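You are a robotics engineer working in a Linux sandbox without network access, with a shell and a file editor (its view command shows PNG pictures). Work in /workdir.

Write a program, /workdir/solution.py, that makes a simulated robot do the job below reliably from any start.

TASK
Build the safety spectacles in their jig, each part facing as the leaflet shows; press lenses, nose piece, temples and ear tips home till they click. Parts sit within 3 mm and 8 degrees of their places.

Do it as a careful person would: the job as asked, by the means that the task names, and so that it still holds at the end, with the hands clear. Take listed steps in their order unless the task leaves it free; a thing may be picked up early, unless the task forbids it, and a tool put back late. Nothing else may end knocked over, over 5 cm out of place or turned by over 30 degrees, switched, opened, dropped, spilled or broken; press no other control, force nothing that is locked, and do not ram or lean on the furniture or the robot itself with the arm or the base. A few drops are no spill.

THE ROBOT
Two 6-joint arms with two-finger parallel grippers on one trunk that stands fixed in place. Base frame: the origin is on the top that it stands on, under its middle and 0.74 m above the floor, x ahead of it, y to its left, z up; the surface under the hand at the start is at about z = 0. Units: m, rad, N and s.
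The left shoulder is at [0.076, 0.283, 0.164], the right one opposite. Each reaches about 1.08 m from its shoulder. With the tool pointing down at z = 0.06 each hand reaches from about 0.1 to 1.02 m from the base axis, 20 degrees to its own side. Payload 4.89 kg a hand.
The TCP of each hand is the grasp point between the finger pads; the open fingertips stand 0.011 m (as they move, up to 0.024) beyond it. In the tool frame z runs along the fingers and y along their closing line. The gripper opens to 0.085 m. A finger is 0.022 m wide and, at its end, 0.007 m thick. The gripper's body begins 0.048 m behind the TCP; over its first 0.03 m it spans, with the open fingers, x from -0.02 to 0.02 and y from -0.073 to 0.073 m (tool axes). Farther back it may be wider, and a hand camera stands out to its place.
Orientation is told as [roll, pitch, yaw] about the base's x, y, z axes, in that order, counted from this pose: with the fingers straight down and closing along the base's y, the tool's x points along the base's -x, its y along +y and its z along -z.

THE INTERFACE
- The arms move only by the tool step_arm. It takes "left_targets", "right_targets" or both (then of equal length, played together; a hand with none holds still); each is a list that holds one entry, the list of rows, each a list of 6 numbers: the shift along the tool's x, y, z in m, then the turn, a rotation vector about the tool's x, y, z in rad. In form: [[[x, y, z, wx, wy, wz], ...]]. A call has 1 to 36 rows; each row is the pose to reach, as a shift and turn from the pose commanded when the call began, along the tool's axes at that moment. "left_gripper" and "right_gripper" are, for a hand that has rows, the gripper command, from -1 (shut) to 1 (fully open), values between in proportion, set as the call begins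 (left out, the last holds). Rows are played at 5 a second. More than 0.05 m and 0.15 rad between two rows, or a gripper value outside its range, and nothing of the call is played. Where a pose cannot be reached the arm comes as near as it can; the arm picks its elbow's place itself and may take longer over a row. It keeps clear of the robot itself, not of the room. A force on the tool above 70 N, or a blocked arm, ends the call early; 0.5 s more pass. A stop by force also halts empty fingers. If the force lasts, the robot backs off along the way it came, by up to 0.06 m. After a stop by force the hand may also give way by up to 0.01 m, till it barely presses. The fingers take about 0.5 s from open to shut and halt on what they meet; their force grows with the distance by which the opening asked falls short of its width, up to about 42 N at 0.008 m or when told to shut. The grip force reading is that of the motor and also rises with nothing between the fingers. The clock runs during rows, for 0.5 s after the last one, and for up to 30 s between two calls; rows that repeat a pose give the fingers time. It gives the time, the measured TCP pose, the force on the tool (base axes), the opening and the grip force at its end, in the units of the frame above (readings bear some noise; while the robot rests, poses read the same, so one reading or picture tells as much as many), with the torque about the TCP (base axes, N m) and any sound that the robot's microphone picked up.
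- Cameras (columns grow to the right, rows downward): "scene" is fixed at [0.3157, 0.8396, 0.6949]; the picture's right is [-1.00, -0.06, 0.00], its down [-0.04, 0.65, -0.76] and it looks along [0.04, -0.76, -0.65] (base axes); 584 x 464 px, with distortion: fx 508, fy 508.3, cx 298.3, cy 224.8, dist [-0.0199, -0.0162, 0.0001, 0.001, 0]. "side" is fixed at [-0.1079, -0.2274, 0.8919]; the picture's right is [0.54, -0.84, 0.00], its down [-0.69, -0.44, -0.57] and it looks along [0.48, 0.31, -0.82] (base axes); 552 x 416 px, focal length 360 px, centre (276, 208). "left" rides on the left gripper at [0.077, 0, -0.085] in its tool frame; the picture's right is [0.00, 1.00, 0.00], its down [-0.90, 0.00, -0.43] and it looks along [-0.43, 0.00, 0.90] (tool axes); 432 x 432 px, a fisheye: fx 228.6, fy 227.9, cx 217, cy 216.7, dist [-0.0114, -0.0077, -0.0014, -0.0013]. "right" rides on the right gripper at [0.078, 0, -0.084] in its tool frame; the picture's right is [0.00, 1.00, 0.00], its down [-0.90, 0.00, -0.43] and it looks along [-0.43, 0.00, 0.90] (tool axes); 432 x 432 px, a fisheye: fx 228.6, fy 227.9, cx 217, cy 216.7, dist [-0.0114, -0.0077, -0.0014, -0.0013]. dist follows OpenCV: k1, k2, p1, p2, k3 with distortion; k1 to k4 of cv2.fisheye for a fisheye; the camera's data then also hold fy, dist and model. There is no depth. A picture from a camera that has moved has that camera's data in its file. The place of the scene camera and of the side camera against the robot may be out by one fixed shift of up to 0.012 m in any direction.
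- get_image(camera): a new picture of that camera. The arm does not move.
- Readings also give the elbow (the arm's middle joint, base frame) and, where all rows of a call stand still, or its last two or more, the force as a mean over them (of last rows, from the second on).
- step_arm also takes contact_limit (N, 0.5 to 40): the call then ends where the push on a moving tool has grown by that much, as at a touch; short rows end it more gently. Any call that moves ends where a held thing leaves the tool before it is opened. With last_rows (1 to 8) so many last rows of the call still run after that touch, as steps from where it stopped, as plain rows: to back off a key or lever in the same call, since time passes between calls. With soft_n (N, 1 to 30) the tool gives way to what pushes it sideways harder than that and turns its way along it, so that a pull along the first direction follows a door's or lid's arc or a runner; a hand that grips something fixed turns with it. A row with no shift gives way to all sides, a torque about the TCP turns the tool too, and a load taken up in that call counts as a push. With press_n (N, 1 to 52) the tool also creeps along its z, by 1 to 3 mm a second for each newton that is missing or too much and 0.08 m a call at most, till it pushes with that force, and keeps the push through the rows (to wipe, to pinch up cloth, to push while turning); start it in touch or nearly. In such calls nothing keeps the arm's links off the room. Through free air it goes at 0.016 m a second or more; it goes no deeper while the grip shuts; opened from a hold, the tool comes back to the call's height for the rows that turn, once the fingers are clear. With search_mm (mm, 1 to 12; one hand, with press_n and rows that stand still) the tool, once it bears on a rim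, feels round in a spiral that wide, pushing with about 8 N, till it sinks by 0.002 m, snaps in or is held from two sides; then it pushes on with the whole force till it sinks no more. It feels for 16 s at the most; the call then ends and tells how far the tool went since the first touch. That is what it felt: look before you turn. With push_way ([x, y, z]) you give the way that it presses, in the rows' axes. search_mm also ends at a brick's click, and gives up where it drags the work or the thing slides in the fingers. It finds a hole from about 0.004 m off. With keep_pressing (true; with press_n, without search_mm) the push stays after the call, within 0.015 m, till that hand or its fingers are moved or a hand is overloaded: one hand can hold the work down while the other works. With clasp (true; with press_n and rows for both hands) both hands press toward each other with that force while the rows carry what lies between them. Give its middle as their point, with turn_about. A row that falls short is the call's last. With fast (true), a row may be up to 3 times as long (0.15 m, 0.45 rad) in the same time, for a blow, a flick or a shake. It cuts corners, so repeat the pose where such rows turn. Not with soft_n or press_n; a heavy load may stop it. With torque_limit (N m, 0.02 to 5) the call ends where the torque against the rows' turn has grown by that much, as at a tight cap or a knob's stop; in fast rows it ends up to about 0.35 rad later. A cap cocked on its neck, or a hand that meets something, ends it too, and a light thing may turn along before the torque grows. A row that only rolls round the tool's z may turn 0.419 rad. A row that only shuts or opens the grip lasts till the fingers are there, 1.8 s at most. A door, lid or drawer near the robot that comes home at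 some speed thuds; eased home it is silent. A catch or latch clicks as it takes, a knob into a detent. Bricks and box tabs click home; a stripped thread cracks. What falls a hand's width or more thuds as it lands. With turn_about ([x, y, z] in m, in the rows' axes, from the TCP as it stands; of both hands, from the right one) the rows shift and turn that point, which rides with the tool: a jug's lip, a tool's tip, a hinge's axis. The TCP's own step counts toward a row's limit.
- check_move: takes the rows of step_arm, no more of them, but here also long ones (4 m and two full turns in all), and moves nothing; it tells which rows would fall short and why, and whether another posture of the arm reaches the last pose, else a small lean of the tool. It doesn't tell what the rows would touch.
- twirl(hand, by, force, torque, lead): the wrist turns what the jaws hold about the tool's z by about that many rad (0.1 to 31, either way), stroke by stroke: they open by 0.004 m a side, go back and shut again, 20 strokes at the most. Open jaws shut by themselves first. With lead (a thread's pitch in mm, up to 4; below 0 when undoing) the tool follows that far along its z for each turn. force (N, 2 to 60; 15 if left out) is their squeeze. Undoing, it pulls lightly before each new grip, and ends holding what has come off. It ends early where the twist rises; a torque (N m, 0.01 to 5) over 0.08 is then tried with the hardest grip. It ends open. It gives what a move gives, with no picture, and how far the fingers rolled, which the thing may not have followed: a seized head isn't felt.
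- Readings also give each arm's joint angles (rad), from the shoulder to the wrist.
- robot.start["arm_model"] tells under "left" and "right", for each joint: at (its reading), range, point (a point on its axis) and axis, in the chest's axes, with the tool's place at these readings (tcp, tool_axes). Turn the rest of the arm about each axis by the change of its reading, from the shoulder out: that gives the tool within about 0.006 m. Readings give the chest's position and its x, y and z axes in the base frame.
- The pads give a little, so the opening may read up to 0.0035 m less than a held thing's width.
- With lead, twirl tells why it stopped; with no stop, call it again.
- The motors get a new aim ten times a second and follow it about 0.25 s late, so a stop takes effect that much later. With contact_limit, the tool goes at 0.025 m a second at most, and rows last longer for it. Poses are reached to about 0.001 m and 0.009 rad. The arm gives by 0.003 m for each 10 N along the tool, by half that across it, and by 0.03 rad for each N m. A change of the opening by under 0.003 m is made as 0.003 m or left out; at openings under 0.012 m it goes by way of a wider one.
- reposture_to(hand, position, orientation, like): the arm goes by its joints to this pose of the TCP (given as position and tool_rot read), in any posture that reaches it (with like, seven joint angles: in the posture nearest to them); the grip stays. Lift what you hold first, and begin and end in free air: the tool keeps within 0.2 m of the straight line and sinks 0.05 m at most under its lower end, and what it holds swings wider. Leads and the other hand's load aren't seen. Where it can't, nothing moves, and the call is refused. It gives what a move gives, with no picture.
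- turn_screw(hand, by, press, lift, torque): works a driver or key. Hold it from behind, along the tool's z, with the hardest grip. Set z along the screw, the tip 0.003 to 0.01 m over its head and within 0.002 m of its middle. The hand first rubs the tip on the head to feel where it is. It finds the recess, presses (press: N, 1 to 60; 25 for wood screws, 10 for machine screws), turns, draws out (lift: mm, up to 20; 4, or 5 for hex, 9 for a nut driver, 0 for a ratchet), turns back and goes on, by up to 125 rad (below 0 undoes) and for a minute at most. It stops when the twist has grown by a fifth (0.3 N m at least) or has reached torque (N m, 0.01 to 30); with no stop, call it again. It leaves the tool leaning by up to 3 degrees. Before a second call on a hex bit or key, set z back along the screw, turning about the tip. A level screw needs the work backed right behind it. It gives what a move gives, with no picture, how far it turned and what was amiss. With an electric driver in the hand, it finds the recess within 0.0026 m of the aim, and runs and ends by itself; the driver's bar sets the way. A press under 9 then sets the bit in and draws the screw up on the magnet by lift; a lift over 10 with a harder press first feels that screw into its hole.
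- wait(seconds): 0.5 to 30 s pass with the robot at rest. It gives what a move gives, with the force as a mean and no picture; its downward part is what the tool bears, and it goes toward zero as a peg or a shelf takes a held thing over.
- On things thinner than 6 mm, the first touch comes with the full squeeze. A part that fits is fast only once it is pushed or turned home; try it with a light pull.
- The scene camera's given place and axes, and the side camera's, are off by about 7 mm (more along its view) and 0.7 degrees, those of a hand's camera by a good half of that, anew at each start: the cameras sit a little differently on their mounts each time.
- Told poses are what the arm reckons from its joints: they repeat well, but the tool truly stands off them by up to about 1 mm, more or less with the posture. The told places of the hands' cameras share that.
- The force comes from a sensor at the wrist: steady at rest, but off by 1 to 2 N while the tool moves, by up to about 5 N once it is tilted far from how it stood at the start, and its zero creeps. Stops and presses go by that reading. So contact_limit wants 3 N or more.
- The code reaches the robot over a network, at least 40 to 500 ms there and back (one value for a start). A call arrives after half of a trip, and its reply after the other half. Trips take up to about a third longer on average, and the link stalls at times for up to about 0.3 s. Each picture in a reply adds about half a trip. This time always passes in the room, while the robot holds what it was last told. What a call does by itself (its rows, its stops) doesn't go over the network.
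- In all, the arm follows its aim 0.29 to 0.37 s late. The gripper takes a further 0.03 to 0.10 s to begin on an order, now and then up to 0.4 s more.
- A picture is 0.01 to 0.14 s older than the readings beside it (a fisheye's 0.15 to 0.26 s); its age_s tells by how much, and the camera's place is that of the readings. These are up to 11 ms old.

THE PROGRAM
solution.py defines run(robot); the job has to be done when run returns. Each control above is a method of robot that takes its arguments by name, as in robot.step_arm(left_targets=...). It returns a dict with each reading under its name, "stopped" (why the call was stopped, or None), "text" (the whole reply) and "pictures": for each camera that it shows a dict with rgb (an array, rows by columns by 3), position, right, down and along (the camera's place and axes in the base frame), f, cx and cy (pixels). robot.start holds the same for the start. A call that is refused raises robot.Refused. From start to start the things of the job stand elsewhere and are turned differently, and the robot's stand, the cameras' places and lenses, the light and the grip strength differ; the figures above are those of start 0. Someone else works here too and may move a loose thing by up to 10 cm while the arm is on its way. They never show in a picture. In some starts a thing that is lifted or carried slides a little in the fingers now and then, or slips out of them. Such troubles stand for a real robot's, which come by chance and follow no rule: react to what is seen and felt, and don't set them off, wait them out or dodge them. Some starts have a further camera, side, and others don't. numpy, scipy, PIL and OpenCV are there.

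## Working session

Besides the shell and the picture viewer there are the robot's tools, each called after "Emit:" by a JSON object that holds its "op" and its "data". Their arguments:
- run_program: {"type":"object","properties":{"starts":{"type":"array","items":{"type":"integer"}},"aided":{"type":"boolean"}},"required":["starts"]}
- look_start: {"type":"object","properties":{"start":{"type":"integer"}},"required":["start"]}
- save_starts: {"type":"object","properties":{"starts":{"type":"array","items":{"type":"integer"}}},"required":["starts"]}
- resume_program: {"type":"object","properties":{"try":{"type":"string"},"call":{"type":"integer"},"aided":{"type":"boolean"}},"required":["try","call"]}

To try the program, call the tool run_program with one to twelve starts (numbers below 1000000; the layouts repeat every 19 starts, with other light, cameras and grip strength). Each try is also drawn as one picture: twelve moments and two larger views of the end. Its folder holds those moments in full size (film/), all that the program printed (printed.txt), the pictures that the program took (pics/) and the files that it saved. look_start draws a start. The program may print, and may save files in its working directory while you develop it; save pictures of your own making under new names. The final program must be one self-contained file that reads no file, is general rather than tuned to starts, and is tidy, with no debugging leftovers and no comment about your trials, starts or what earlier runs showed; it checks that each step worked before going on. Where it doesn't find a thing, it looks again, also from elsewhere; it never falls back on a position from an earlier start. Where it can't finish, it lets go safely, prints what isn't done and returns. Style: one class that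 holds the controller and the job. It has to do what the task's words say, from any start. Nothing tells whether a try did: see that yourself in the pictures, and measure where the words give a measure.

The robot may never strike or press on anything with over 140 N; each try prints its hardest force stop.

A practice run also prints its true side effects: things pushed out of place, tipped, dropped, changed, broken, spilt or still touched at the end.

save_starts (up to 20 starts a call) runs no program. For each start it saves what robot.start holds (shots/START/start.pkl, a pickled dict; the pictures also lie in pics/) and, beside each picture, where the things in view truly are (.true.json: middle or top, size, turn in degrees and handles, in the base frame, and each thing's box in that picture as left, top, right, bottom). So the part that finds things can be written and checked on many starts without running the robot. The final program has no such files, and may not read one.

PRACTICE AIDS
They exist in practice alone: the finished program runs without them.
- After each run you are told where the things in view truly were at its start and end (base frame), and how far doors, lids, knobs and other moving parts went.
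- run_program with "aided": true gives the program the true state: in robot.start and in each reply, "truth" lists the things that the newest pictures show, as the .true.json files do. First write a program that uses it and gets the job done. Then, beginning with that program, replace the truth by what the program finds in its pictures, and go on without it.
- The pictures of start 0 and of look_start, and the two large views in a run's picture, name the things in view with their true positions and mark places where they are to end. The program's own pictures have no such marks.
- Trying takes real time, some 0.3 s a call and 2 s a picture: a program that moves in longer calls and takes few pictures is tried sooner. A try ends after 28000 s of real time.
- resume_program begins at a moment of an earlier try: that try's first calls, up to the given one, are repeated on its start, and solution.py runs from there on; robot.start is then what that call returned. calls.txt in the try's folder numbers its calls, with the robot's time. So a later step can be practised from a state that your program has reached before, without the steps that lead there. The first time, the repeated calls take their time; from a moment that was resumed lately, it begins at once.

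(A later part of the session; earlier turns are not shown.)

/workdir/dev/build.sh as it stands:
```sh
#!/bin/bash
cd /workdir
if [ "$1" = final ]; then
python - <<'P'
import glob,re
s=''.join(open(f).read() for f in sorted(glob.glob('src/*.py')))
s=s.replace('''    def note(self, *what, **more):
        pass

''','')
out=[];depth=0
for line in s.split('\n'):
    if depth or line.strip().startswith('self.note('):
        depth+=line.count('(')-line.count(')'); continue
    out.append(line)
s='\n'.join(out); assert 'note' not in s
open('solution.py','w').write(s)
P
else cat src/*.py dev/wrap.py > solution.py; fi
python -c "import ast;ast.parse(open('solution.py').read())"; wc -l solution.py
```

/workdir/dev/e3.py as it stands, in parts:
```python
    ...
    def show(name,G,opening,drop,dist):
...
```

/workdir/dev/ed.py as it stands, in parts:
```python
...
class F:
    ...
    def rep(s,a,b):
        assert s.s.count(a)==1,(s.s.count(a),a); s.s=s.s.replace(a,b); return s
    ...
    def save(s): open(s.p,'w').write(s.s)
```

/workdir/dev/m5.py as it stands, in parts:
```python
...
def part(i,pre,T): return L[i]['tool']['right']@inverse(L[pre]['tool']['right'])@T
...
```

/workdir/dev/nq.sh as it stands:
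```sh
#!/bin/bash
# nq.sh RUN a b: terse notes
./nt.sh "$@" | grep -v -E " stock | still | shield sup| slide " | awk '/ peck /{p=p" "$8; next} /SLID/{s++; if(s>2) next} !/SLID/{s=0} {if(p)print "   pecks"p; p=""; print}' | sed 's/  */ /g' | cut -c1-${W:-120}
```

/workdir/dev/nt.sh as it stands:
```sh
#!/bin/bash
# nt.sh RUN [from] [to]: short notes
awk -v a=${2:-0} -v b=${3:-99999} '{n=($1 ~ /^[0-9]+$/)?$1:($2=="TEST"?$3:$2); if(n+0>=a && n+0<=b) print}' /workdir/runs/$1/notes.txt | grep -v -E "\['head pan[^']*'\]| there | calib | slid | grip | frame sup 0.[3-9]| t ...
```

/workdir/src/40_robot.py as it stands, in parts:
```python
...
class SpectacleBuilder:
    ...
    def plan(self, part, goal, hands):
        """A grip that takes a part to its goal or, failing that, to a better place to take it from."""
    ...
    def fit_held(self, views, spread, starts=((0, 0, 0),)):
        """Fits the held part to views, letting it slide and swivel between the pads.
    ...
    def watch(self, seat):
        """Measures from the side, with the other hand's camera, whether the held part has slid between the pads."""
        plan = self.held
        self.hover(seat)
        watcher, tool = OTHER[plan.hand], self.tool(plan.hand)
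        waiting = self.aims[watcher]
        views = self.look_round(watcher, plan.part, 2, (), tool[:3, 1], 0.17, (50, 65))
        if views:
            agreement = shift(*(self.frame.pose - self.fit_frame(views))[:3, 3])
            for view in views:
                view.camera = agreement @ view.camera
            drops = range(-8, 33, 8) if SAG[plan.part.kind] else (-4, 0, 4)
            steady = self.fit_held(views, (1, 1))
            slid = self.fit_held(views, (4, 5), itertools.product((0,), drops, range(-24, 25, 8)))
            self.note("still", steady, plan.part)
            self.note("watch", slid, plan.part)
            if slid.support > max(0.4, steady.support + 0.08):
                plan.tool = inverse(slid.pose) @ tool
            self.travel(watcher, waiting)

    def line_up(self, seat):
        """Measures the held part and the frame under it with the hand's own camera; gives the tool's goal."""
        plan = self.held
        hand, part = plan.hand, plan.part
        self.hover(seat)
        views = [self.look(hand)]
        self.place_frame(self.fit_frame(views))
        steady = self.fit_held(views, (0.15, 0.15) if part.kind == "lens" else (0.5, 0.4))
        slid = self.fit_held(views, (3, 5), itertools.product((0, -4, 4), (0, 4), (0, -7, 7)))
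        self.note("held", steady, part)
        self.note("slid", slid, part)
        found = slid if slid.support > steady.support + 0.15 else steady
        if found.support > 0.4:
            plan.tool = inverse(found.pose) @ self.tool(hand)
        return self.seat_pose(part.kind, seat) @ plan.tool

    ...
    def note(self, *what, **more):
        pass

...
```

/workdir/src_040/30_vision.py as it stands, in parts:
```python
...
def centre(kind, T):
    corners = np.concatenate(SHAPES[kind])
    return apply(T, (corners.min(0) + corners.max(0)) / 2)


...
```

```bash
cd /workdir/runs; python - <<'E'
import glob,re,numpy as np
pat=re.compile(r'\s*(\d+) (held|slid|still|watch) sup ([\d.]+) n (\d+) moved (\[.*?\]) (?:err (\[.*?\]) y(-?\d+) t(-?\d+))?')
rows=[];W=[]
for f in sorted(glob.glob('0[2-4]*_start*/notes.txt')):
    if int(f[:3])<24: continue
    kind=None;last={}
    for l in open(f):
        m=re.match(r'\s*\d+ plan (lens|nose piece|temple|side shield|ear tip)',l)
        if m: kind=m[1]
        m=pat.match(l)
        if m and m[6]:
            d=dict(n=m[1],sup=float(m[3]),cnt=int(m[4]),mv=np.array(eval(m[5])),err=np.array(eval(m[6])),t=int(m[8]))
            last[m[2]]=d
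            if m[2]=='slid' and 'held' in last: rows.append((f[:-10],kind,last['held'],d))
            if m[2]=='watch' and 'still' in last: W.append((f[:-10],kind,last['still'],d))
import collections
print(collections.Counter(r[1] for r in rows))
for k in ('lens','nose piece','temple','side shield','ear tip'):
    R=[r for r in rows if r[1]==k and r[3]['sup']>r[2]['sup']+0.15 and r[3]['sup']>.4]
    good=sum(np.linalg.norm(r[3]['err'])<np.linalg.norm(r[2]['err'])-1 for r in R); bad=sum(np.linalg.norm(r[3]['err'])>np.linalg.norm(r[2]['err'])+1 for r in R)
    print(k,'slid wins',len(R),'better',good,'worse',bad)
    for r in R:
        if abs(np.linalg.norm(r[3]['err'])-np.linalg.norm(r[2]['err']))>1.5: print('   ',r[0],r[2]['n'],r[2]['sup'],r[2]['cnt'],r[2]['err'],r[2]['t'],'|',r[3]['sup'],r[3]['cnt'],r[3]['err'],r[3]['t'])
print('watch')
for r in W: print('   ',r[0],r[1],r[2]['n'],r[2]['sup'],r[2]['cnt'],r[2]['err'],r[2]['t'],'|',r[3]['sup'],r[3]['cnt'],r[3]['err'],r[3]['t'],'mv',r[3]['mv'][:3])
E
```

```text
Counter({'temple': 195, 'lens': 188, 'side shield': 166, 'ear tip': 165, 'nose piece': 95})
lens slid wins 59 better 11 worse 5
    024_start13 133 0.42 85 [0.8 2.8 0.5] -2 | 0.89 90 [0.8 0.6 0.4] -2
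    024_start4 154 0.51 112 [ 0.3 -1.7  0.4] 0 | 0.79 113 [ 0.1 -3.8 -3.5] 6
    024_start6 129 0.38 94 [-0.2  3.5  0. ] -4 | 0.94 99 [-0.2  0.5  0.3] -2
    026_start12 106 0.24 93 [-1.3  2.7 -0.1] -3 | 0.96 97 [-1.1 -0.2  0. ] -2
    026_start4 156 0.66 83 [ 0.2 -1.4 -0.8] 0 | 0.88 81 [ 0.3 -2.1 -4.2] 6
    026_start7 89 0.29 113 [0.4 3.9 0.5] -3 | 0.99 114 [ 0.5 -0.6  0.2] -1
    028_start12 149 0.47 78 [0.1 2.5 0.7] -3 | 0.97 83 [ 0.1 -0.3  0.7] -2
    028_start3 113 0.28 102 [1.1 5.4 1.3] -6 | 1.0 102 [ 1.2 -0.5  0.6] -1
    028_start5 136 0.31 100 [1.2 4.7 0.2] -4 | 0.97 103 [1.1 1.9 1.7] 0
    032_start124 92 0.31 113 [-0.1  3.8 -0.7] -7 | 0.93 117 [ 0.1 -0.5 -0.6] 2
    035_start137 95 0.53 112 [ 0.1  1.  -0.6] 0 | 0.79 113 [ 0.1 -0.9 -3.6] 4
nose piece slid wins 0 better 0 worse 0
temple slid wins 8 better 0 worse 7
    026_start9 289 0.65 102 [ 0.6 -0.4 -0.4] 0 | 0.81 93 [ 4.6 -0.7 -4.9] 6
    031_start14 350 0.31 40 [-2.4 -0.2 -5.2] -177 | 0.6 38 [-2.3 -6.  -3.9] -172
    031_start14 371 0.12 33 [ -2.3   2.3 -11.5] -174 | 0.79 19 [ -2.3  11.2 -14.7] -167
    031_start18 467 0.39 38 [-0.4 -0.  -1. ] -1 | 0.91 27 [-0.6 13.3 -2.5] 12
    031_start18 495 0.43 39 [-0.2 -0.3  0. ] 0 | 0.64 43 [-0.4 -5.4 -0.1] 4
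    031_start18 526 0.5 46 [-0.8  0.4 -0.9] -1 | 0.8 31 [-0.6 10.8  1.5] 10
    041_start168 283 0.64 137 [ 1.5 -0.8 -0.5] 0 | 0.81 106 [ 5.  -0.9 -5.2] 2
side shield slid wins 16 better 1 worse 10
    024_start26 409 0.5 18 [ 0.4 -0.4  0.8] 0 | 0.67 19 [ 3.8 -0.3 -2.5] 6
    027_start10 435 0.63 73 [-0.9 -0.7  0.2] 0 | 0.84 94 [ 2.  -0.6  1.8] 9
    028_start8 713 0.7 73 [-0.6 -0.5  0.4] 0 | 0.88 93 [ 2.  -0.4 -1.6] 2
    032_start122 334 0.69 79 [ 0.9 -1.  -0.9] -3 | 0.94 82 [ 3.7 -1.  -1.9] -1
    032_start124 393 0.48 100 [-1.1  0.4 -3.4] -4 | 0.76 97 [ 5.5  0.5 -5.7] -1
    032_start126 401 0.66 34 [ 0.8 -0.  -0.7] -1 | 0.9 20 [ 4.3  0.1 -4.9] -1
    035_start145 334 0.71 21 [ 0.7 -0.6 -0.5] 0 | 0.9 18 [ 4.8 -0.8  1.5] 8
    035_start145 364 0.72 20 [ 1.3 -0.8 -0.4] 0 | 0.91 17 [ 5.2 -0.8 -0.4] 0
    041_start162 709 0.74 79 [-0.9 -0.   0.1] -1 | 0.92 76 [ 3.1  0.  -0.4] 5
    041_start170 350 0.52 80 [ 1.1  0.  -3.8] -4 | 0.77 77 [ 6.2  0.  -3.4] 2
ear tip slid wins 9 better 4 worse 4
    027_start10 490 0.4 85 [ 3.8 -0.9  0.6] -8 | 0.94 77 [-0.5 -1.   1.8] 1
    027_start4 597 0.41 69 [-2.8 -1.9 -1.5] -17 | 0.9 80 [ 0.1 -0.8 -0.5] 0
    027_start5 610 0.73 25 [-0.3 -0.1 -0.3] 0 | 0.95 22 [ 3.  -0.1  0.8] 10
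    027_start7 536 0.19 105 [ 4.8 -0.1  5.1] -10 | 0.83 105 [-1.4 -0.4  1.8] 2
    031_start18 1120 0.35 59 [-0.5  0.1  0. ] -2 | 0.58 58 [-0.8  1.6  1.4] 3
    031_start18 1248 0.68 61 [-0.8 -0.4 -0.6] -2 | 0.85 62 [-0.7  2.4 -1.2] 1
    032_start119 491 0.55 33 [-0.2  0.2 -0. ] -1 | 0.8 36 [ 1.7  0.3 -1.9] 9
    032_start127 407 0.49 77 [-1.9 -0.4 -3.8] -4 | 0.84 71 [ 0.3 -0.5 -0.3] 0
watch
    028_start3 temple 275 0.87 148 [-0.2  0.3 -0.1] -3 | 0.9 149 [ 0.2  0.4 -0.3] -1 mv [-7.2  0.4 -0.1]
    028_start3 temple 329 0.57 141 [ -0.2  -0.3 -13.7] -9 | 0.88 121 [ 1.2 -0.3 -2. ] -1 mv [-12.   -0.1  12.9]
    031_start1 temple 374 0.76 155 [-0.5  0.7  5.5] 0 | 0.9 146 [-0.9  0.6 -1.5] 0 mv [-0.6 -0.  -7.2]
    031_start11 temple 376 0.9 169 [ 0.8 -0.3  6.7] -1 | 0.93 176 [ 0.6 -0.4 -0.2] -1 mv [ 0.6 -0.2 -7. ]
    031_start14 temple 365 0.45 65 [-2.2  1.5 -4.1] -172 | 0.69 64 [ -2.8   3.4 -10.9] -169 mv [-0.  17.6 -6. ]
    031_start14 temple 396 0.03 153 [ -2.6   5.9 -28.6] -162 | 0.41 152 [ -1.4  -4.7 -23.8] -152 mv [  1.1 -25.2   5.9]
    031_start18 temple 489 0.26 226 [-0.6  0.1 -7.7] -5 | 0.84 234 [-0.   0.4  0. ] 0 mv [ -0.6 -28.3   8.7]
    031_start18 temple 520 0.53 244 [  0.4   1.1 -11.1] 0 | 0.85 238 [ 0.4  0.5 -0.4] 0 mv [ 0.9 11.3 12.6]
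    031_start19 temple 617 0.83 79 [-1.2  1.6  0.1] -1 | 0.85 78 [-1.   1.8 -0.3] 0 mv [-0.   1.8 -0.6]
    032_start120 temple 352 0.85 102 [ 1.6  0.3 -0. ] 0 | 0.89 104 [1.3 0.4 0.6] 1 mv [3.6 0.1 1.5]
    035_start145 temple 287 0.54 128 [ 1.2 -1.6 17.7] -6 | 0.91 165 [-0.4 -1.9 -0.3] 0 mv [ -0.4  -0.  -17.4]
    035_start145 side shield 358 0.46 59 [ 4.9 -1.1  0.7] -8 | 0.65 62 [ 2. -1. -0.] 0 mv [-5.4 -0.3 -2.6]
    041_start162 temple 233 0.88 181 [-0.7 -0.6 -2.3] -1 | 0.94 180 [-0.5 -0.6 -0.5] 0 mv [-4.5  0.3  3.4]
    041_start162 temple 262 0.83 163 [-0.7  0.5 -4.5] -2 | 0.91 164 [-0.2  0.5 -1.4] -1 mv [-8.4  0.5  4.3]
```

```bash
cd /workdir/dev; cat > /tmp/e.py <<'E'
from ed import F
f=F('src/40_robot.py')
f.rep('''            steady = self.fit_held(views, (1, 1))
''','')
f.rep('''            self.note("still", steady, plan.part)
''','')
f.rep('if slid.support > max(0.4, steady.support + 0.08):','if slid.support > 0.5:')
f.rep('''        """Measures the held part and the frame under it with the hand's own camera; gives the tool's goal."""
''','''        """Measures the held part and the frame under it with the hand's own camera; gives the tool's goal.

        One view tells little about depth, so the farther a part seems to have slid, the clearer that has to show.
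        """
''')
f.rep('''        found = slid if slid.support > steady.support + 0.15 else steady
''','''        distance = norm(centre(part.kind, slid.pose) - centre(part.kind, steady.pose))
        found = slid if slid.support > steady.support + 0.1 + 60 * distance else steady
''')
f.save()
E
PYTHONPATH=$PYTHONPATH:. python /tmp/e.py; ./build.sh; export OMP_NUM_THREADS=1; python hx.py 11
```

```text
2121 solution.py
11 OK  9 rows 2039 calls 344 pics 74 cpu 32 lens:l0/0 lens:l0/0 nose:l0/15 temp:r0/0 temp:r0/0 side:r0/0^ side:l15/15^ ear :r0/0 ear :l15/15
```

Emit:
{"op": "run_program", "data": {"starts": [152,154,155,163,164,166,169,171,173,183,185,188], "aided": true}}

```text
start 152: the program ran to its end; ended at 812 s after 449 calls; force stops 0; side effects: none; picture: runs/042_start152/film.png
truly, at the start (base frame, m): side shield middle [0.184, -0.105, 0.017], turned 89.0 degrees; side shield middle [0.18, 0.041, 0.017], turned -112.0 degrees; nose piece middle [0.222, 0.096, 0.006], turned 90.0 degrees; safety lens middle [0.348, 0.402, 0.025], turned -109.0 degrees; safety frame temple middle [0.315, -0.035, 0.066], turned -111.0 degrees; ear tip middle [0.267, -0.145, 0.034], turned -111.0 degrees; safety lens middle [0.319, 0.317, 0.025], turned -109.0 degrees; safety frame temple middle [0.383, -0.061, 0.066], turned -111.0 degrees; ear tip middle [0.335, -0.171, 0.034], turned -111.0 degrees; leaflet middle [0.555, 0.065, 0.133], turned -92.0 degrees; safety frame front middle [0.3, 0.15, 0.03], turned -90.0 degrees; lens rest middle [0.305, 0.369, 0.011], turned -109.0 degrees; sealed poly bag box middle [0.68, -0.37, 0.035], turned -93.0 degrees; temple holder middle [0.325, -0.103, 0.015], turned -111.0 degrees
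truly, at the end (base frame, m): side shield middle [0.298, 0.084, 0.051], turned -89.0 degrees; side shield middle [0.298, 0.217, 0.051], turned -90.0 degrees; nose piece middle [0.301, 0.15, 0.035], turned -90.0 degrees; safety lens middle [0.3, 0.117, 0.031], turned -91.0 degrees; safety frame temple middle [0.309, 0.084, 0.088], turned -90.0 degrees; ear tip middle [0.306, 0.217, 0.157], turned -90.0 degrees; safety lens middle [0.3, 0.183, 0.031], turned -90.0 degrees; safety frame temple middle [0.31, 0.217, 0.088], turned -90.0 degrees; ear tip middle [0.305, 0.084, 0.157], turned -91.0 degrees; sealed poly bag box middle [0.68, -0.37, 0.035], turned -93.0 degrees; lens rest middle [0.305, 0.369, 0.011], turned -109.0 degrees
the spectacles are built
END built 9 calls 449 sim 811 real 1010 cpu 110 slid170 moved297 slid339 moved347

start 154: the program ran to its end; ended at 888 s after 466 calls; force stops 1, the hardest at 70 N; side effects: none; picture: runs/042_start154/film.png
truly, at the start (base frame, m): side shield middle [0.146, -0.092, 0.017], turned 86.0 degrees; side shield middle [0.173, -0.237, 0.017], turned 172.0 degrees; nose piece middle [0.409, 0.082, 0.006], turned -84.0 degrees; safety lens middle [0.341, 0.319, 0.025], turned -94.0 degrees; safety frame temple middle [0.243, -0.132, 0.066], turned -87.0 degrees; ear tip middle [0.242, -0.253, 0.034], turned -87.0 degrees; safety lens middle [0.335, 0.23, 0.025], turned -94.0 degrees; safety frame temple middle [0.315, -0.129, 0.066], turned -87.0 degrees; ear tip middle [0.314, -0.249, 0.034], turned -87.0 degrees; leaflet middle [0.563, 0.019, 0.133], turned -87.0 degrees; sealed poly bag box middle [0.63, -0.47, 0.035], turned -93.0 degrees; lens rest middle [0.308, 0.276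, 0.011], turned -94.0 degrees; temple holder middle [0.279, -0.191, 0.015], turned -87.0 degrees; sealed screw box middle [0.62, 0.574, 0.105], turned -86.0 degrees; safety frame front middle [0.25, 0.05, 0.03], turned -90.0 degrees
truly, at the end (base frame, m): side shield middle [0.248, 0.116, 0.051], turned -88.0 degrees; side shield middle [0.247, -0.017, 0.051], turned -90.0 degrees; nose piece middle [0.251, 0.05, 0.035], turned -91.0 degrees; safety lens middle [0.25, 0.083, 0.031], turned -91.0 degrees; safety frame temple middle [0.259, -0.017, 0.088], turned -90.0 degrees; ear tip middle [0.255, -0.017, 0.157], turned -90.0 degrees; safety lens middle [0.25, 0.017, 0.031], turned -90.0 degrees; safety frame temple middle [0.259, 0.116, 0.088], turned -90.0 degrees; ear tip middle [0.256, 0.116, 0.157], turned -90.0 degrees; sealed screw box middle [0.62, 0.574, 0.105], turned -86.0 degrees; sealed poly bag box middle [0.63, -0.47, 0.035], turned -93.0 degrees
truly, parts that move: safety frame bench lamp switch turns from 0 (shut) to 20 (open) degrees: 20 at the start, 20 to 20 on the way, 20 at the end
the spectacles are built
END built 9 calls 466 sim 887 real 1261 cpu 135 moved312 moved360

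start 155: the program ran to its end; ended at 1312 s after 638 calls; force stops 0; side effects: none; picture: runs/042_start155/film.png
truly, at the start (base frame, m): side shield middle [0.228, -0.349, 0.017], turned -124.0 degrees; side shield middle [0.396, -0.042, 0.017], turned -8.0 degrees; nose piece middle [0.196, 0.031, 0.006], turned 82.0 degrees; safety lens middle [0.224, 0.247, 0.025], turned -74.0 degrees; safety frame temple middle [0.346, -0.159, 0.066], turned -88.0 degrees; ear tip middle [0.344, -0.28, 0.034], turned -88.0 degrees; safety lens middle [0.249, 0.16, 0.025], turned -74.0 degrees; safety frame temple middle [0.418, -0.157, 0.066], turned -88.0 degrees; ear tip middle [0.416, -0.277, 0.034], turned -88.0 degrees; leaflet middle [0.619, 0.064, 0.133], turned -93.0 degrees; safety frame front middle [0.3, 0.0, 0.03], turned -90.0 degrees; temple holder middle [0.382, -0.218, 0.015], turned -88.0 degrees; sealed poly bag box middle [0.68, -0.52, 0.035], turned -93.0 degrees
truly, at the end (base frame, m): side shield middle [0.299, -0.066, 0.051], turned -90.0 degrees; side shield middle [0.297, 0.066, 0.051], turned -89.0 degrees; nose piece middle [0.301, 0.0, 0.035], turned -89.0 degrees; safety lens middle [0.3, 0.033, 0.031], turned -89.0 degrees; safety frame temple middle [0.31, -0.066, 0.088], turned -90.0 degrees; ear tip middle [0.306, -0.066, 0.157], turned -90.0 degrees; safety lens middle [0.3, -0.033, 0.031], turned -90.0 degrees; safety frame temple middle [0.308, 0.067, 0.088], turned -89.0 degrees; ear tip middle [0.305, 0.067, 0.157], turned -90.0 degrees; sealed screw box middle [0.67, 0.524, 0.105], turned -86.0 degrees; steel test ball middle [0.366, 0.384, 0.012], turned -118.0 degrees; odds tin middle [0.366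, 0.384, 0.009], turned -118.0 degrees
truly, parts that move: safety frame bench lamp switch turns from 0 (shut) to 20 (open) degrees: 20 at the start, 20 to 20 on the way, 20 at the end
the side shield slipped out of the fingers
the spectacles are built
END built 9 calls 638 sim 1312 real 1730 cpu 333 slid315 moved487 moved535

start 163: the program ran to its end; ended at 820 s after 465 calls; force stops 0; side effects: none; picture: runs/042_start163/film.png
truly, at the start (base frame, m): side shield middle [0.377, -0.208, 0.017], turned -96.0 degrees; side shield middle [0.163, -0.32, 0.017], turned -31.0 degrees; nose piece middle [0.145, 0.018, 0.006], turned -8.0 degrees; safety lens middle [0.239, 0.265, 0.025], turned -106.0 degrees; safety frame temple middle [0.237, -0.17, 0.066], turned -90.0 degrees; ear tip middle [0.231, -0.29, 0.034], turned -90.0 degrees; safety lens middle [0.215, 0.179, 0.025], turned -106.0 degrees; safety frame temple middle [0.309, -0.17, 0.066], turned -90.0 degrees; ear tip middle [0.303, -0.29, 0.034], turned -90.0 degrees; leaflet middle [0.53, 0.114, 0.133], turned -108.0 degrees; sealed poly bag box middle [0.63, -0.52, 0.035], turned -93.0 degrees; safety frame front middle [0.25, 0.0, 0.03], turned -90.0 degrees
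truly, at the end (base frame, m): side shield middle [0.248, 0.066, 0.051], turned -87.0 degrees; side shield middle [0.248, -0.066, 0.051], turned -90.0 degrees; nose piece middle [0.251, 0.0, 0.035], turned -90.0 degrees; safety lens middle [0.25, 0.033, 0.031], turned -90.0 degrees; safety frame temple middle [0.26, -0.066, 0.088], turned -90.0 degrees; ear tip middle [0.256, -0.066, 0.157], turned -89.0 degrees; safety lens middle [0.25, -0.033, 0.031], turned -90.0 degrees; safety frame temple middle [0.259, 0.067, 0.088], turned -90.0 degrees; ear tip middle [0.255, 0.067, 0.157], turned -89.0 degrees; sealed screw box middle [0.62, 0.524, 0.105], turned -86.0 degrees; sealed screw box middle [0.62, 0.53, 0.035], turned -93.0 degrees; sealed poly bag box middle [0.63, -0.52, 0.035], turned -93.0 degrees; leaflet middle [0.53, 0.114, 0.133], turned -108.0 degrees
truly, parts that move: safety frame bench lamp switch turns from 0 (shut) to 20 (open) degrees: 20 at the start, 20 to 20 on the way, 20 at the end
the spectacles are built
END built 9 calls 465 sim 820 real 1247 cpu 136 moved239 moved305 moved310 moved321 moved361 moved405

start 164: the program ran to its end; ended at 1206 s after 650 calls; force stops 0; side effects: none; picture: runs/042_start164/film.png
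truly, at the start (base frame, m): side shield middle [0.26, -0.092, 0.025], turned -89.0 degrees; side shield middle [0.348, -0.179, 0.017], turned 129.0 degrees; nose piece middle [0.085, 0.027, 0.006], turned -96.0 degrees; safety lens middle [0.242, 0.27, 0.025], turned -101.0 degrees; safety frame temple middle [0.226, -0.167, 0.066], turned -96.0 degrees; ear tip middle [0.207, -0.285, 0.034], turned -96.0 degrees; safety lens middle [0.224, 0.182, 0.025], turned -101.0 degrees; safety frame temple middle [0.298, -0.174, 0.066], turned -96.0 degrees; ear tip middle [0.279, -0.293, 0.034], turned -96.0 degrees; leaflet middle [0.518, -0.088, 0.133], turned -90.0 degrees; sealed poly bag box middle [0.63, -0.52, 0.035], turned -93.0 degrees; temple holder middle [0.253, -0.23, 0.015], turned -96.0 degrees; safety frame front middle [0.25, 0.0, 0.03], turned -90.0 degrees
truly, at the end (base frame, m): side shield middle [0.248, -0.067, 0.051], turned -89.0 degrees; side shield middle [0.248, 0.066, 0.051], turned -88.0 degrees; nose piece middle [0.251, 0.0, 0.035], turned -89.0 degrees; safety lens middle [0.25, 0.033, 0.031], turned -90.0 degrees; safety frame temple middle [0.26, -0.067, 0.088], turned -90.0 degrees; ear tip middle [0.256, 0.066, 0.157], turned -90.0 degrees; safety lens middle [0.25, -0.033, 0.031], turned -90.0 degrees; safety frame temple middle [0.259, 0.066, 0.088], turned -89.0 degrees; ear tip middle [0.256, -0.067, 0.157], turned -91.0 degrees; sealed screw box middle [0.62, 0.524, 0.105], turned -86.0 degrees; steel test ball middle [0.362, 0.385, 0.012], turned -85.0 degrees; odds tin middle [0.362, 0.385, 0.009], turned -85.0 degrees; sealed poly bag box middle [0.63, -0.52, 0.035], turned -93.0 degrees; sealed screw box middle [0.62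, 0.53, 0.035], turned -93.0 degrees
truly, parts that move: safety frame bench lamp switch turns from 0 (shut) to 20 (open) degrees: 20 at the start, 20 to 20 on the way, 20 at the end
the grip on the side shield missed
the spectacles are built
END built 9 calls 650 sim 1205 real 1513 cpu 173 moved463 moved491 moved491 moved491 moved491 moved491

start 166: the program ran to its end; ended at 837 s after 471 calls; force stops 0; side effects: none; picture: runs/042_start166/film.png
truly, at the start (base frame, m): side shield middle [0.391, -0.069, 0.017], turned 180.0 degrees; side shield middle [0.384, 0.009, 0.017], turned 75.0 degrees; nose piece middle [0.386, 0.077, 0.006], turned -142.0 degrees; safety lens middle [0.27, 0.272, 0.025], turned -70.0 degrees; safety frame temple middle [0.224, -0.172, 0.066], turned -106.0 degrees; ear tip middle [0.184, -0.286, 0.034], turned -106.0 degrees; safety lens middle [0.301, 0.188, 0.025], turned -70.0 degrees; safety frame temple middle [0.293, -0.193, 0.066], turned -106.0 degrees; ear tip middle [0.254, -0.306, 0.034], turned -106.0 degrees; leaflet middle [0.6, -0.013, 0.133], turned -90.0 degrees; sealed poly bag box middle [0.68, -0.52, 0.035], turned -93.0 degrees; safety frame front middle [0.3, 0.0, 0.03], turned -90.0 degrees; lens rest middle [0.257, 0.22, 0.011], turned -70.0 degrees
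truly, at the end (base frame, m): side shield middle [0.298, -0.067, 0.051], turned -88.0 degrees; side shield middle [0.298, 0.066, 0.051], turned -90.0 degrees; nose piece middle [0.301, 0.0, 0.035], turned -90.0 degrees; safety lens middle [0.3, -0.033, 0.031], turned -90.0 degrees; safety frame temple middle [0.309, 0.066, 0.088], turned -91.0 degrees; ear tip middle [0.305, 0.066, 0.157], turned -90.0 degrees; safety lens middle [0.3, 0.033, 0.031], turned -90.0 degrees; safety frame temple middle [0.309, -0.067, 0.088], turned -90.0 degrees; ear tip middle [0.305, -0.067, 0.157], turned -90.0 degrees; sealed screw box middle [0.67, 0.524, 0.105], turned -86.0 degrees; steel test ball middle [0.283, 0.412, 0.012], turned -54.0 degrees
truly, parts that move: safety frame bench lamp switch turns from 0 (shut) to 20 (open) degrees: 20 at the start, 20 to 20 on the way, 20 at the end
the spectacles are built
END built 9 calls 471 sim 836 real 1150 cpu 124 moved317 moved366

start 169: the program ran to its end; ended at 841 s after 470 calls; force stops 0; side effects: none; picture: runs/042_start169/film.png
truly, at the start (base frame, m): side shield middle [0.361, -0.193, 0.017], turned 144.0 degrees; side shield middle [0.317, 0.109, 0.017], turned -166.0 degrees; nose piece middle [0.376, -0.034, 0.006], turned 39.0 degrees; safety lens middle [0.182, 0.275, 0.025], turned -65.0 degrees; safety frame temple middle [0.227, -0.193, 0.066], turned -104.0 degrees; ear tip middle [0.191, -0.308, 0.034], turned -104.0 degrees; safety lens middle [0.22, 0.194, 0.025], turned -65.0 degrees; safety frame temple middle [0.297, -0.211, 0.066], turned -104.0 degrees; ear tip middle [0.261, -0.326, 0.034], turned -104.0 degrees; leaflet middle [0.567, 0.016, 0.133],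 turned -77.0 degrees; sealed poly bag box middle [0.63, -0.52, 0.035], turned -93.0 degrees
truly, at the end (base frame, m): side shield middle [0.248, -0.067, 0.051], turned -88.0 degrees; side shield middle [0.248, 0.066, 0.051], turned -89.0 degrees; nose piece middle [0.251, -0.001, 0.035], turned -90.0 degrees; safety lens middle [0.25, -0.034, 0.031], turned -90.0 degrees; safety frame temple middle [0.259, -0.067, 0.088], turned -90.0 degrees; ear tip middle [0.256, 0.066, 0.157], turned -90.0 degrees; safety lens middle [0.25, 0.032, 0.031], turned -90.0 degrees; safety frame temple middle [0.259, 0.066, 0.088], turned -90.0 degrees; ear tip middle [0.255, -0.067, 0.157], turned -90.0 degrees; sealed screw box middle [0.62, 0.524, 0.105], turned -86.0 degrees; sealed screw box middle [0.62, 0.53, 0.035], turned -93.0 degrees; sealed poly bag box middle [0.63, -0.52, 0.035], turned -93.0 degrees
truly, parts that move: safety frame bench lamp switch turns from 0 (shut) to 20 (open) degrees: 20 at the start, 20 to 20 on the way, 20 at the end
the spectacles are built
END built 9 calls 470 sim 841 real 1209 cpu 127 moved314 moved362

start 171: the program ran to its end; ended at 924 s after 459 calls; force stops 0; side effects: none; picture: runs/042_start171/film.png
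truly, at the start (base frame, m): side shield middle [0.184, -0.105, 0.017], turned 89.0 degrees; side shield middle [0.18, 0.041, 0.017], turned -112.0 degrees; nose piece middle [0.222, 0.096, 0.006], turned 90.0 degrees; safety lens middle [0.348, 0.402, 0.025], turned -109.0 degrees; safety frame temple middle [0.315, -0.035, 0.066], turned -111.0 degrees; ear tip middle [0.267, -0.145, 0.034], turned -111.0 degrees; safety lens middle [0.319, 0.317, 0.025], turned -109.0 degrees; safety frame temple middle [0.383, -0.061, 0.066], turned -111.0 degrees; ear tip middle [0.335, -0.171, 0.034], turned -111.0 degrees; leaflet middle [0.555, 0.065, 0.133], turned -92.0 degrees; sealed screw box middle [0.67, 0.674, 0.105], turned -86.0 degrees; lens rest middle [0.305, 0.369, 0.011], turned -109.0 degrees; sealed poly bag box middle [0.68, -0.37, 0.035], turned -93.0 degrees; temple holder middle [0.325, -0.103, 0.015], turned -111.0 degrees; sealed screw box middle [0.67, 0.68, 0.035], turned -93.0 degrees; safety frame front middle [0.3, 0.15, 0.03], turned -90.0 degrees
truly, at the end (base frame, m): side shield middle [0.297, 0.084, 0.051], turned -92.0 degrees; side shield middle [0.299, 0.217, 0.051], turned -90.0 degrees; nose piece middle [0.301, 0.151, 0.035], turned -91.0 degrees; safety lens middle [0.3, 0.118, 0.031], turned -91.0 degrees; safety frame temple middle [0.308, 0.084, 0.088], turned -90.0 degrees; ear tip middle [0.306, 0.217, 0.157], turned -90.0 degrees; safety lens middle [0.3, 0.184, 0.031], turned -91.0 degrees; safety frame temple middle [0.31, 0.217, 0.088], turned -90.0 degrees; ear tip middle [0.305, 0.084, 0.157], turned -91.0 degrees; sealed poly bag box middle [0.68, -0.37, 0.035], turned -93.0 degrees; lens rest middle [0.305,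 0.369, 0.011], turned -109.0 degrees
the spectacles are built
END built 9 calls 459 sim 924 real 1187 cpu 114 moved304 moved354

start 173: the program ran to its end; ended at 855 s after 480 calls; force stops 0; side effects: none; picture: runs/042_start173/film.png
truly, at the start (base frame, m): side shield middle [0.146, -0.092, 0.017], turned 86.0 degrees; side shield middle [0.173, -0.237, 0.017], turned 172.0 degrees; nose piece middle [0.409, 0.082, 0.006], turned -84.0 degrees; safety lens middle [0.341, 0.319, 0.025], turned -94.0 degrees; safety frame temple middle [0.243, -0.132, 0.066], turned -87.0 degrees; ear tip middle [0.242, -0.253, 0.034], turned -87.0 degrees; safety lens middle [0.335, 0.23, 0.025], turned -94.0 degrees; safety frame temple middle [0.315, -0.129, 0.066], turned -87.0 degrees; ear tip middle [0.314, -0.249, 0.034], turned -87.0 degrees; sealed poly bag box middle [0.63, -0.47, 0.035], turned -93.0 degrees; leaflet middle [0.563, 0.019, 0.133], turned -87.0 degrees; lens rest middle [0.308, 0.276, 0.011], turned -94.0 degrees; safety frame front middle [0.25, 0.05, 0.03], turned -90.0 degrees
truly, at the end (base frame, m): side shield middle [0.248, 0.116, 0.051], turned -90.0 degrees; side shield middle [0.248, -0.016, 0.051], turned -90.0 degrees; nose piece middle [0.251, 0.05, 0.035], turned -90.0 degrees; safety lens middle [0.25, 0.083, 0.031], turned -90.0 degrees; safety frame temple middle [0.259, -0.016, 0.088], turned -90.0 degrees; ear tip middle [0.255, -0.016, 0.157], turned -90.0 degrees; safety lens middle [0.25, 0.017, 0.031], turned -90.0 degrees; safety frame temple middle [0.259, 0.117, 0.088], turned -89.0 degrees; ear tip middle [0.256, 0.117, 0.157], turned -89.0 degrees; sealed screw box middle [0.62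, 0.574, 0.105], turned -86.0 degrees; sealed poly bag box middle [0.63, -0.47, 0.035], turned -93.0 degrees; sealed screw box middle [0.62, 0.58, 0.035], turned -93.0 degrees
the spectacles are built
END built 9 calls 480 sim 855 real 1241 cpu 137 moved327 moved375

start 183: the program ran to its end; ended at 1702 s after 782 calls; force stops 1, the hardest at 70 N; side effects: wj front was pushed out of place; wj temple0 is still touched; wj temple1 is still touched; picture: runs/042_start183/film.png
truly, at the start (base frame, m): side shield middle [0.26, -0.092, 0.025], turned -89.0 degrees; side shield middle [0.348, -0.179, 0.017], turned 129.0 degrees; nose piece middle [0.085, 0.027, 0.006], turned -96.0 degrees; safety lens middle [0.242, 0.27, 0.025], turned -101.0 degrees; safety frame temple middle [0.226, -0.167, 0.066], turned -96.0 degrees; ear tip middle [0.207, -0.285, 0.034], turned -96.0 degrees; safety lens middle [0.224, 0.182, 0.025], turned -101.0 degrees; safety frame temple middle [0.298, -0.174, 0.066], turned -96.0 degrees; ear tip middle [0.279, -0.293, 0.034], turned -96.0 degrees; sealed poly bag box middle [0.63, -0.52, 0.035], turned -93.0 degrees; leaflet middle [0.518, -0.088, 0.133], turned -90.0 degrees
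truly, at the end (base frame, m): side shield middle [0.213, -0.108, 0.008], turned -90.0 degrees; side shield middle [0.462, -0.33, 0.377], turned -85.0 degrees; nose piece middle [0.47, -0.396, 0.36], turned -89.0 degrees; safety lens middle [0.47, -0.363, 0.357], turned -89.0 degrees; safety frame temple middle [0.468, -0.467, 0.412], turned -88.0 degrees; ear tip middle [0.207, -0.286, 0.034], turned -96.0 degrees; safety lens middle [0.471, -0.429, 0.356], turned -89.0 degrees; safety frame temple middle [0.466, -0.328, 0.416], turned -89.0 degrees; ear tip middle [0.279, -0.293, 0.034], turned -96.0 degrees; safety frame front middle [0.471, -0.396, 0.355], turned -89.0 degrees; safety frame bench lamp switch middle [0.687, 0.653, 0.341], turned to 20.0 degrees (shut 0.0, open 20.0); sealed screw box middle [0.62, 0.524, 0.105], turned -86.0 degrees; steel test ball middle [0.362, 0.385, 0.012], turned -85.0 degrees; odds tin middle [0.362, 0.385, 0.009], turned -85.0 degrees; sealed screw box middle [0.62, 0.53, 0.035], turned -93.0 degrees; sealed poly bag box middle [0.63, -0.52, 0.035], turned -93.0 degrees
truly, parts that move: safety frame bench lamp switch turns from 0 (shut) to 20 (open) degrees: 20 at the start, 20 to 20 on the way, 20 at the end
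the side shield is not down on its temple
the frame is not where it was
the side shield is not where it was seen
no side shield is to be seen
the frame is not where it was
not done: side shield, ear tip, ear tip, frame flat in its jig
END built 6 calls 782 sim 1702 real 2247 cpu 190 moved354 moved383 moved383 moved383 moved432 moved432

start 185: the program ran to its end; ended at 950 s after 478 calls; force stops 0; side effects: none; picture: runs/042_start185/film.png
truly, at the start (base frame, m): side shield middle [0.391, -0.069, 0.017], turned 180.0 degrees; side shield middle [0.384, 0.009, 0.017], turned 75.0 degrees; nose piece middle [0.386, 0.077, 0.006], turned -142.0 degrees; safety lens middle [0.27, 0.272, 0.025], turned -70.0 degrees; safety frame temple middle [0.224, -0.172, 0.066], turned -106.0 degrees; ear tip middle [0.184, -0.286, 0.034], turned -106.0 degrees; safety lens middle [0.301, 0.188, 0.025], turned -70.0 degrees; safety frame temple middle [0.293, -0.193, 0.066], turned -106.0 degrees; ear tip middle [0.254, -0.306, 0.034], turned -106.0 degrees; leaflet middle [0.6, -0.013, 0.133], turned -90.0 degrees; sealed poly bag box middle [0.68, -0.52, 0.035], turned -93.0 degrees; safety frame front middle [0.3, 0.0, 0.03], turned -90.0 degrees; lens rest middle [0.257, 0.22, 0.011], turned -70.0 degrees; sealed screw box middle [0.67, 0.524, 0.105], turned -86.0 degrees; temple holder middle [0.239, -0.239, 0.015], turned -106.0 degrees; steel test ball middle [0.283, 0.412, 0.012], turned -54.0 degrees
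truly, at the end (base frame, m): side shield middle [0.298, -0.066, 0.051], turned -91.0 degrees; side shield middle [0.298, 0.066, 0.051], turned -89.0 degrees; nose piece middle [0.301, 0.0, 0.035], turned -90.0 degrees; safety lens middle [0.3, -0.033, 0.031], turned -90.0 degrees; safety frame temple middle [0.309, 0.067, 0.088], turned -90.0 degrees; ear tip middle [0.305, 0.067, 0.157], turned -90.0 degrees; safety lens middle [0.3, 0.033, 0.031], turned -90.0 degrees; safety frame temple middle [0.309, -0.066, 0.088], turned -90.0 degrees; ear tip middle [0.305, -0.066, 0.157], turned -90.0 degrees; sealed screw box middle [0.67, 0.524, 0.105], turned -86.0 degrees; steel test ball middle [0.283, 0.412, 0.012], turned -54.0 degrees
truly, parts that move: safety frame bench lamp switch turns from 0 (shut) to 20 (open) degrees: 20 at the start, 20 to 20 on the way, 20 at the end
the spectacles are built
END built 9 calls 478 sim 949 real 1280 cpu 128 slid317 moved324 moved373

start 188: the program ran to its end; ended at 986 s after 547 calls; force stops 0; side effects: none; picture: runs/042_start188/film.png
truly, at the start (base frame, m): side shield middle [0.361, -0.193, 0.017], turned 144.0 degrees; side shield middle [0.317, 0.109, 0.017], turned -166.0 degrees; nose piece middle [0.376, -0.034, 0.006], turned 39.0 degrees; safety lens middle [0.182, 0.275, 0.025], turned -65.0 degrees; safety frame temple middle [0.227, -0.193, 0.066], turned -104.0 degrees; ear tip middle [0.191, -0.308, 0.034], turned -104.0 degrees; safety lens middle [0.22, 0.194, 0.025], turned -65.0 degrees; safety frame temple middle [0.297, -0.211, 0.066], turned -104.0 degrees; ear tip middle [0.261, -0.326, 0.034], turned -104.0 degrees; leaflet middle [0.567, 0.016,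 0.133], turned -77.0 degrees; sealed poly bag box middle [0.63, -0.52, 0.035], turned -93.0 degrees; temple holder middle [0.244, -0.259, 0.015], turned -104.0 degrees; safety frame front middle [0.25, 0.0, 0.03], turned -90.0 degrees
truly, at the end (base frame, m): side shield middle [0.247, -0.067, 0.051], turned -91.0 degrees; side shield middle [0.248, 0.066, 0.051], turned -90.0 degrees; nose piece middle [0.251, 0.0, 0.035], turned -90.0 degrees; safety lens middle [0.25, -0.033, 0.031], turned -91.0 degrees; safety frame temple middle [0.259, 0.066, 0.088], turned -90.0 degrees; ear tip middle [0.256, 0.066, 0.157], turned -90.0 degrees; safety lens middle [0.25, 0.033, 0.031], turned -91.0 degrees; safety frame temple middle [0.258, -0.067, 0.088], turned -90.0 degrees; ear tip middle [0.255, -0.067, 0.157], turned -91.0 degrees; sealed screw box middle [0.62, 0.524, 0.105], turned -86.0 degrees; sealed screw box middle [0.62, 0.53, 0.035], turned -93.0 degrees; sealed poly bag box middle [0.63, -0.52, 0.035], turned -93.0 degrees
truly, parts that move: safety frame bench lamp switch turns from 0 (shut) to 20 (open) degrees: 20 at the start, 20 to 20 on the way, 20 at the end
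the fingers met something by the side shield
the spectacles are built
END built 9 calls 547 sim 986 real 1353 cpu 148 moved325 moved439
```

```bash
cd /workdir/dev; echo 183; W=150 ./nq.sh 042_start183 290 520 | head -50; echo 164; W=150 ./nq.sh 042_start164 280 580 | head -50
```

```text
183
 296 plan temple right lean 0/0 w 3.9 open 18 cost -1.4 score 0.92 err [-0.8, -0.5, -0.2] y0 t0 
 307 held sup 0.87 n 95 moved [0.2, -0.5, 0.0, 1.2, -1.3, 0.1] err [-0.9, -0.9, -0.3] y0 t0 
 pecks 1.0
 310 press push 10.8 sunk -1.6 snap
 335 plan side shield right lean 0/0 w 2.3 open 16 cost 0.5 score 0.75 err [-1.5, -1.1, 0.4] y0 t0 
 348 held sup 0.75 n 19 moved [-0.1, -0.4, -0.1, 0.4, 0.1, 0.1] err [0.8, -1.1, -0.9] y0 t0 
 pecks 102.3
 MOVED 354 side shield by 38 to [248, 66, 51]
 381 plan side shield right lean 30/30 w 15.4 open 29 cost 5.3 score 0.80 VIA TABLE err [-1.1, -0.4, 0.2] y0 t0 
 MOVED 383 side shield by 5 to [243, 65, 54]
 MOVED 383 safety lens by 5 to [245, 32, 34]
 MOVED 383 safety frame temple by 12 to [268, -66, 89]
 417 plan side shield left lean 0/0 w 9.1 open 23 cost -1.1 score 0.84 err [-0.1, -0.2, -0.1] y-1 t0 
 428 held sup 0.75 n 93 moved [0.2, 0.2, 0.0, -0.7, 0.2, -0.4] err [-0.2, 0.3, -0.3] y0 t0 
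 pecks 101.8
 MOVED 432 safety frame temple by 7 to [275, -65, 89]
 MOVED 432 safety frame temple by 7 to [265, 67, 89]
 MOVED 434 side shield by 97 to [213, -108, 8]
 MOVED 434 side shield by 6 to [241, 65, 54]
 MOVED 434 nose piece by 3 to [248, -1, 38]
 MOVED 434 safety frame temple by 9 to [268, -66, 89]
 MOVED 434 safety frame temple by 10 to [257, 67, 89]
 MOVED 434 safety frame front by 3 to [247, -1, 32]
 447 trouble #### the side shield is not down on its temple 
 490 seated high 5.5 
 MOVED 497 side shield by 5 to [241, 65, 60]
 MOVED 497 safety lens by 5 to [244, 32, 40]
 MOVED 497 safety lens by 5 to [250, -34, 40]
 MOVED 497 safety frame temple by 6 to [268, -66, 95]
 MOVED 497 safety frame temple by 6 to [257, 67, 95]
 MOVED 497 safety frame front by 5 to [247, -1, 38]
 MOVED 498 side shield by 7 to [248, 67, 60]
 MOVED 498 safety lens by 6 to [250, 34, 40]
 MOVED 498 safety frame temple by 9 to [259, -65, 96]
 MOVED 498 safety frame front by 3 to [250, 1, 38]
 MOVED 500 side shield by 4 to [248, 66, 56]
 MOVED 500 safety lens by 3 to [250, 34, 35]
 MOVED 500 safety lens by 6 to [250, -32, 33]
 MOVED 500 safety frame temple by 8 to [259, -68, 88]
 MOVED 500 safety frame temple by 3 to [259, 65, 93]
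 MOVED 500 safety frame front by 6 to [250, 1, 32]
 pecks 3.3
 MOVED 501 side shield by 7 to [249, 66, 63]
 MOVED 501 safety lens by 6 to [252, 34, 41]
 MOVED 501 safety lens by 4 to [252, -32, 37]
 MOVED 501 safety frame temple by 4 to [260, -69, 92]
 MOVED 501 safety frame temple by 7 to [259, 64, 100]
 MOVED 501 safety frame front by 6 to [252, 1, 38]
 MOVED 502 side shield by 7 to [247, 66, 56]
 MOVED 502 safety lens by 5 to [252, 34, 36]
164
 301 plan temple right lean 0/0 w 3.9 open 18 cost -1.4 score 0.92 err [-1.7, -0.2, -0.2] y0 t0 
 312 held sup 0.74 n 113 moved [0.2, -0.5, -0.0, -1.7, -1.6, 0.2] err [-1.4, -0.2, -0.3] y-1 t0 
 pecks 1.0
 315 press push 10.1 sunk -1.2 snap
 341 plan side shield right lean 0/0 w 2.3 open 16 cost 0.5 score 0.82 err [-2.0, -0.3, 0.3] y0 t0 
 425 seated high 0.3 
 444 plan side shield right lean 0/0 w 2.3 open 16 cost 0.5 score 0.81 err [-2.2, -0.2, 0.3] y-1 t0 
 457 held sup 0.74 n 21 moved [-0.1, -0.5, -0.1, 0.2, 0.2, 0.1] err [-0.4, -0.9, -0.1] y0 t0 
 pecks 101.9
 MOVED 463 side shield by 38 to [247, 67, 51]
 MOVED 491 side shield by 15 to [245, 63, 66]
 MOVED 491 nose piece by 8 to [250, -1, 43]
 MOVED 491 safety lens by 11 to [250, 32, 42]
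 MOVED 491 safety lens by 4 to [250, -34, 35]
 MOVED 491 safety frame temple by 9 to [253, -73, 89]
 MOVED 491 safety frame temple by 17 to [253, 59, 103]
 MOVED 491 safety frame front by 8 to [250, -1, 38]
 495 plan side shield left lean 30/30 w 15.4 open 29 cost 5.3 score 0.86 VIA TABLE err [-0.8, 1.1, 0.2] y0 t0 
 MOVED 497 side shield by 15 to [248, 66, 51]
 MOVED 497 nose piece by 8 to [251, 0, 35]
 MOVED 497 safety lens by 11 to [250, 33, 31]
 MOVED 497 safety lens by 4 to [250, -33, 31]
 MOVED 497 safety frame temple by 8 to [259, -67, 88]
 MOVED 497 safety frame temple by 17 to [259, 66, 88]
 MOVED 497 safety frame front by 8 to [250, 0, 30]
 527 plan side shield left lean 0/0 w 9.1 open 23 cost -1.1 score 0.87 err [-1.0, -0.1, -0.1] y-1 t0 
 538 held sup 0.85 n 74 moved [0.1, 0.5, 0.0, -0.2, 0.2, 0.4] err [-0.5, 0.7, -0.3] y1 t-1 
 pecks 101.8
 MOVED 544 side shield by 38 to [248, -67, 51]
 575 plan ear tip left lean 0/0 w 9.0 open 23 cost -1.3 score 1.08 err [-0.5, 0.6, -0.8] y0 t0 
```

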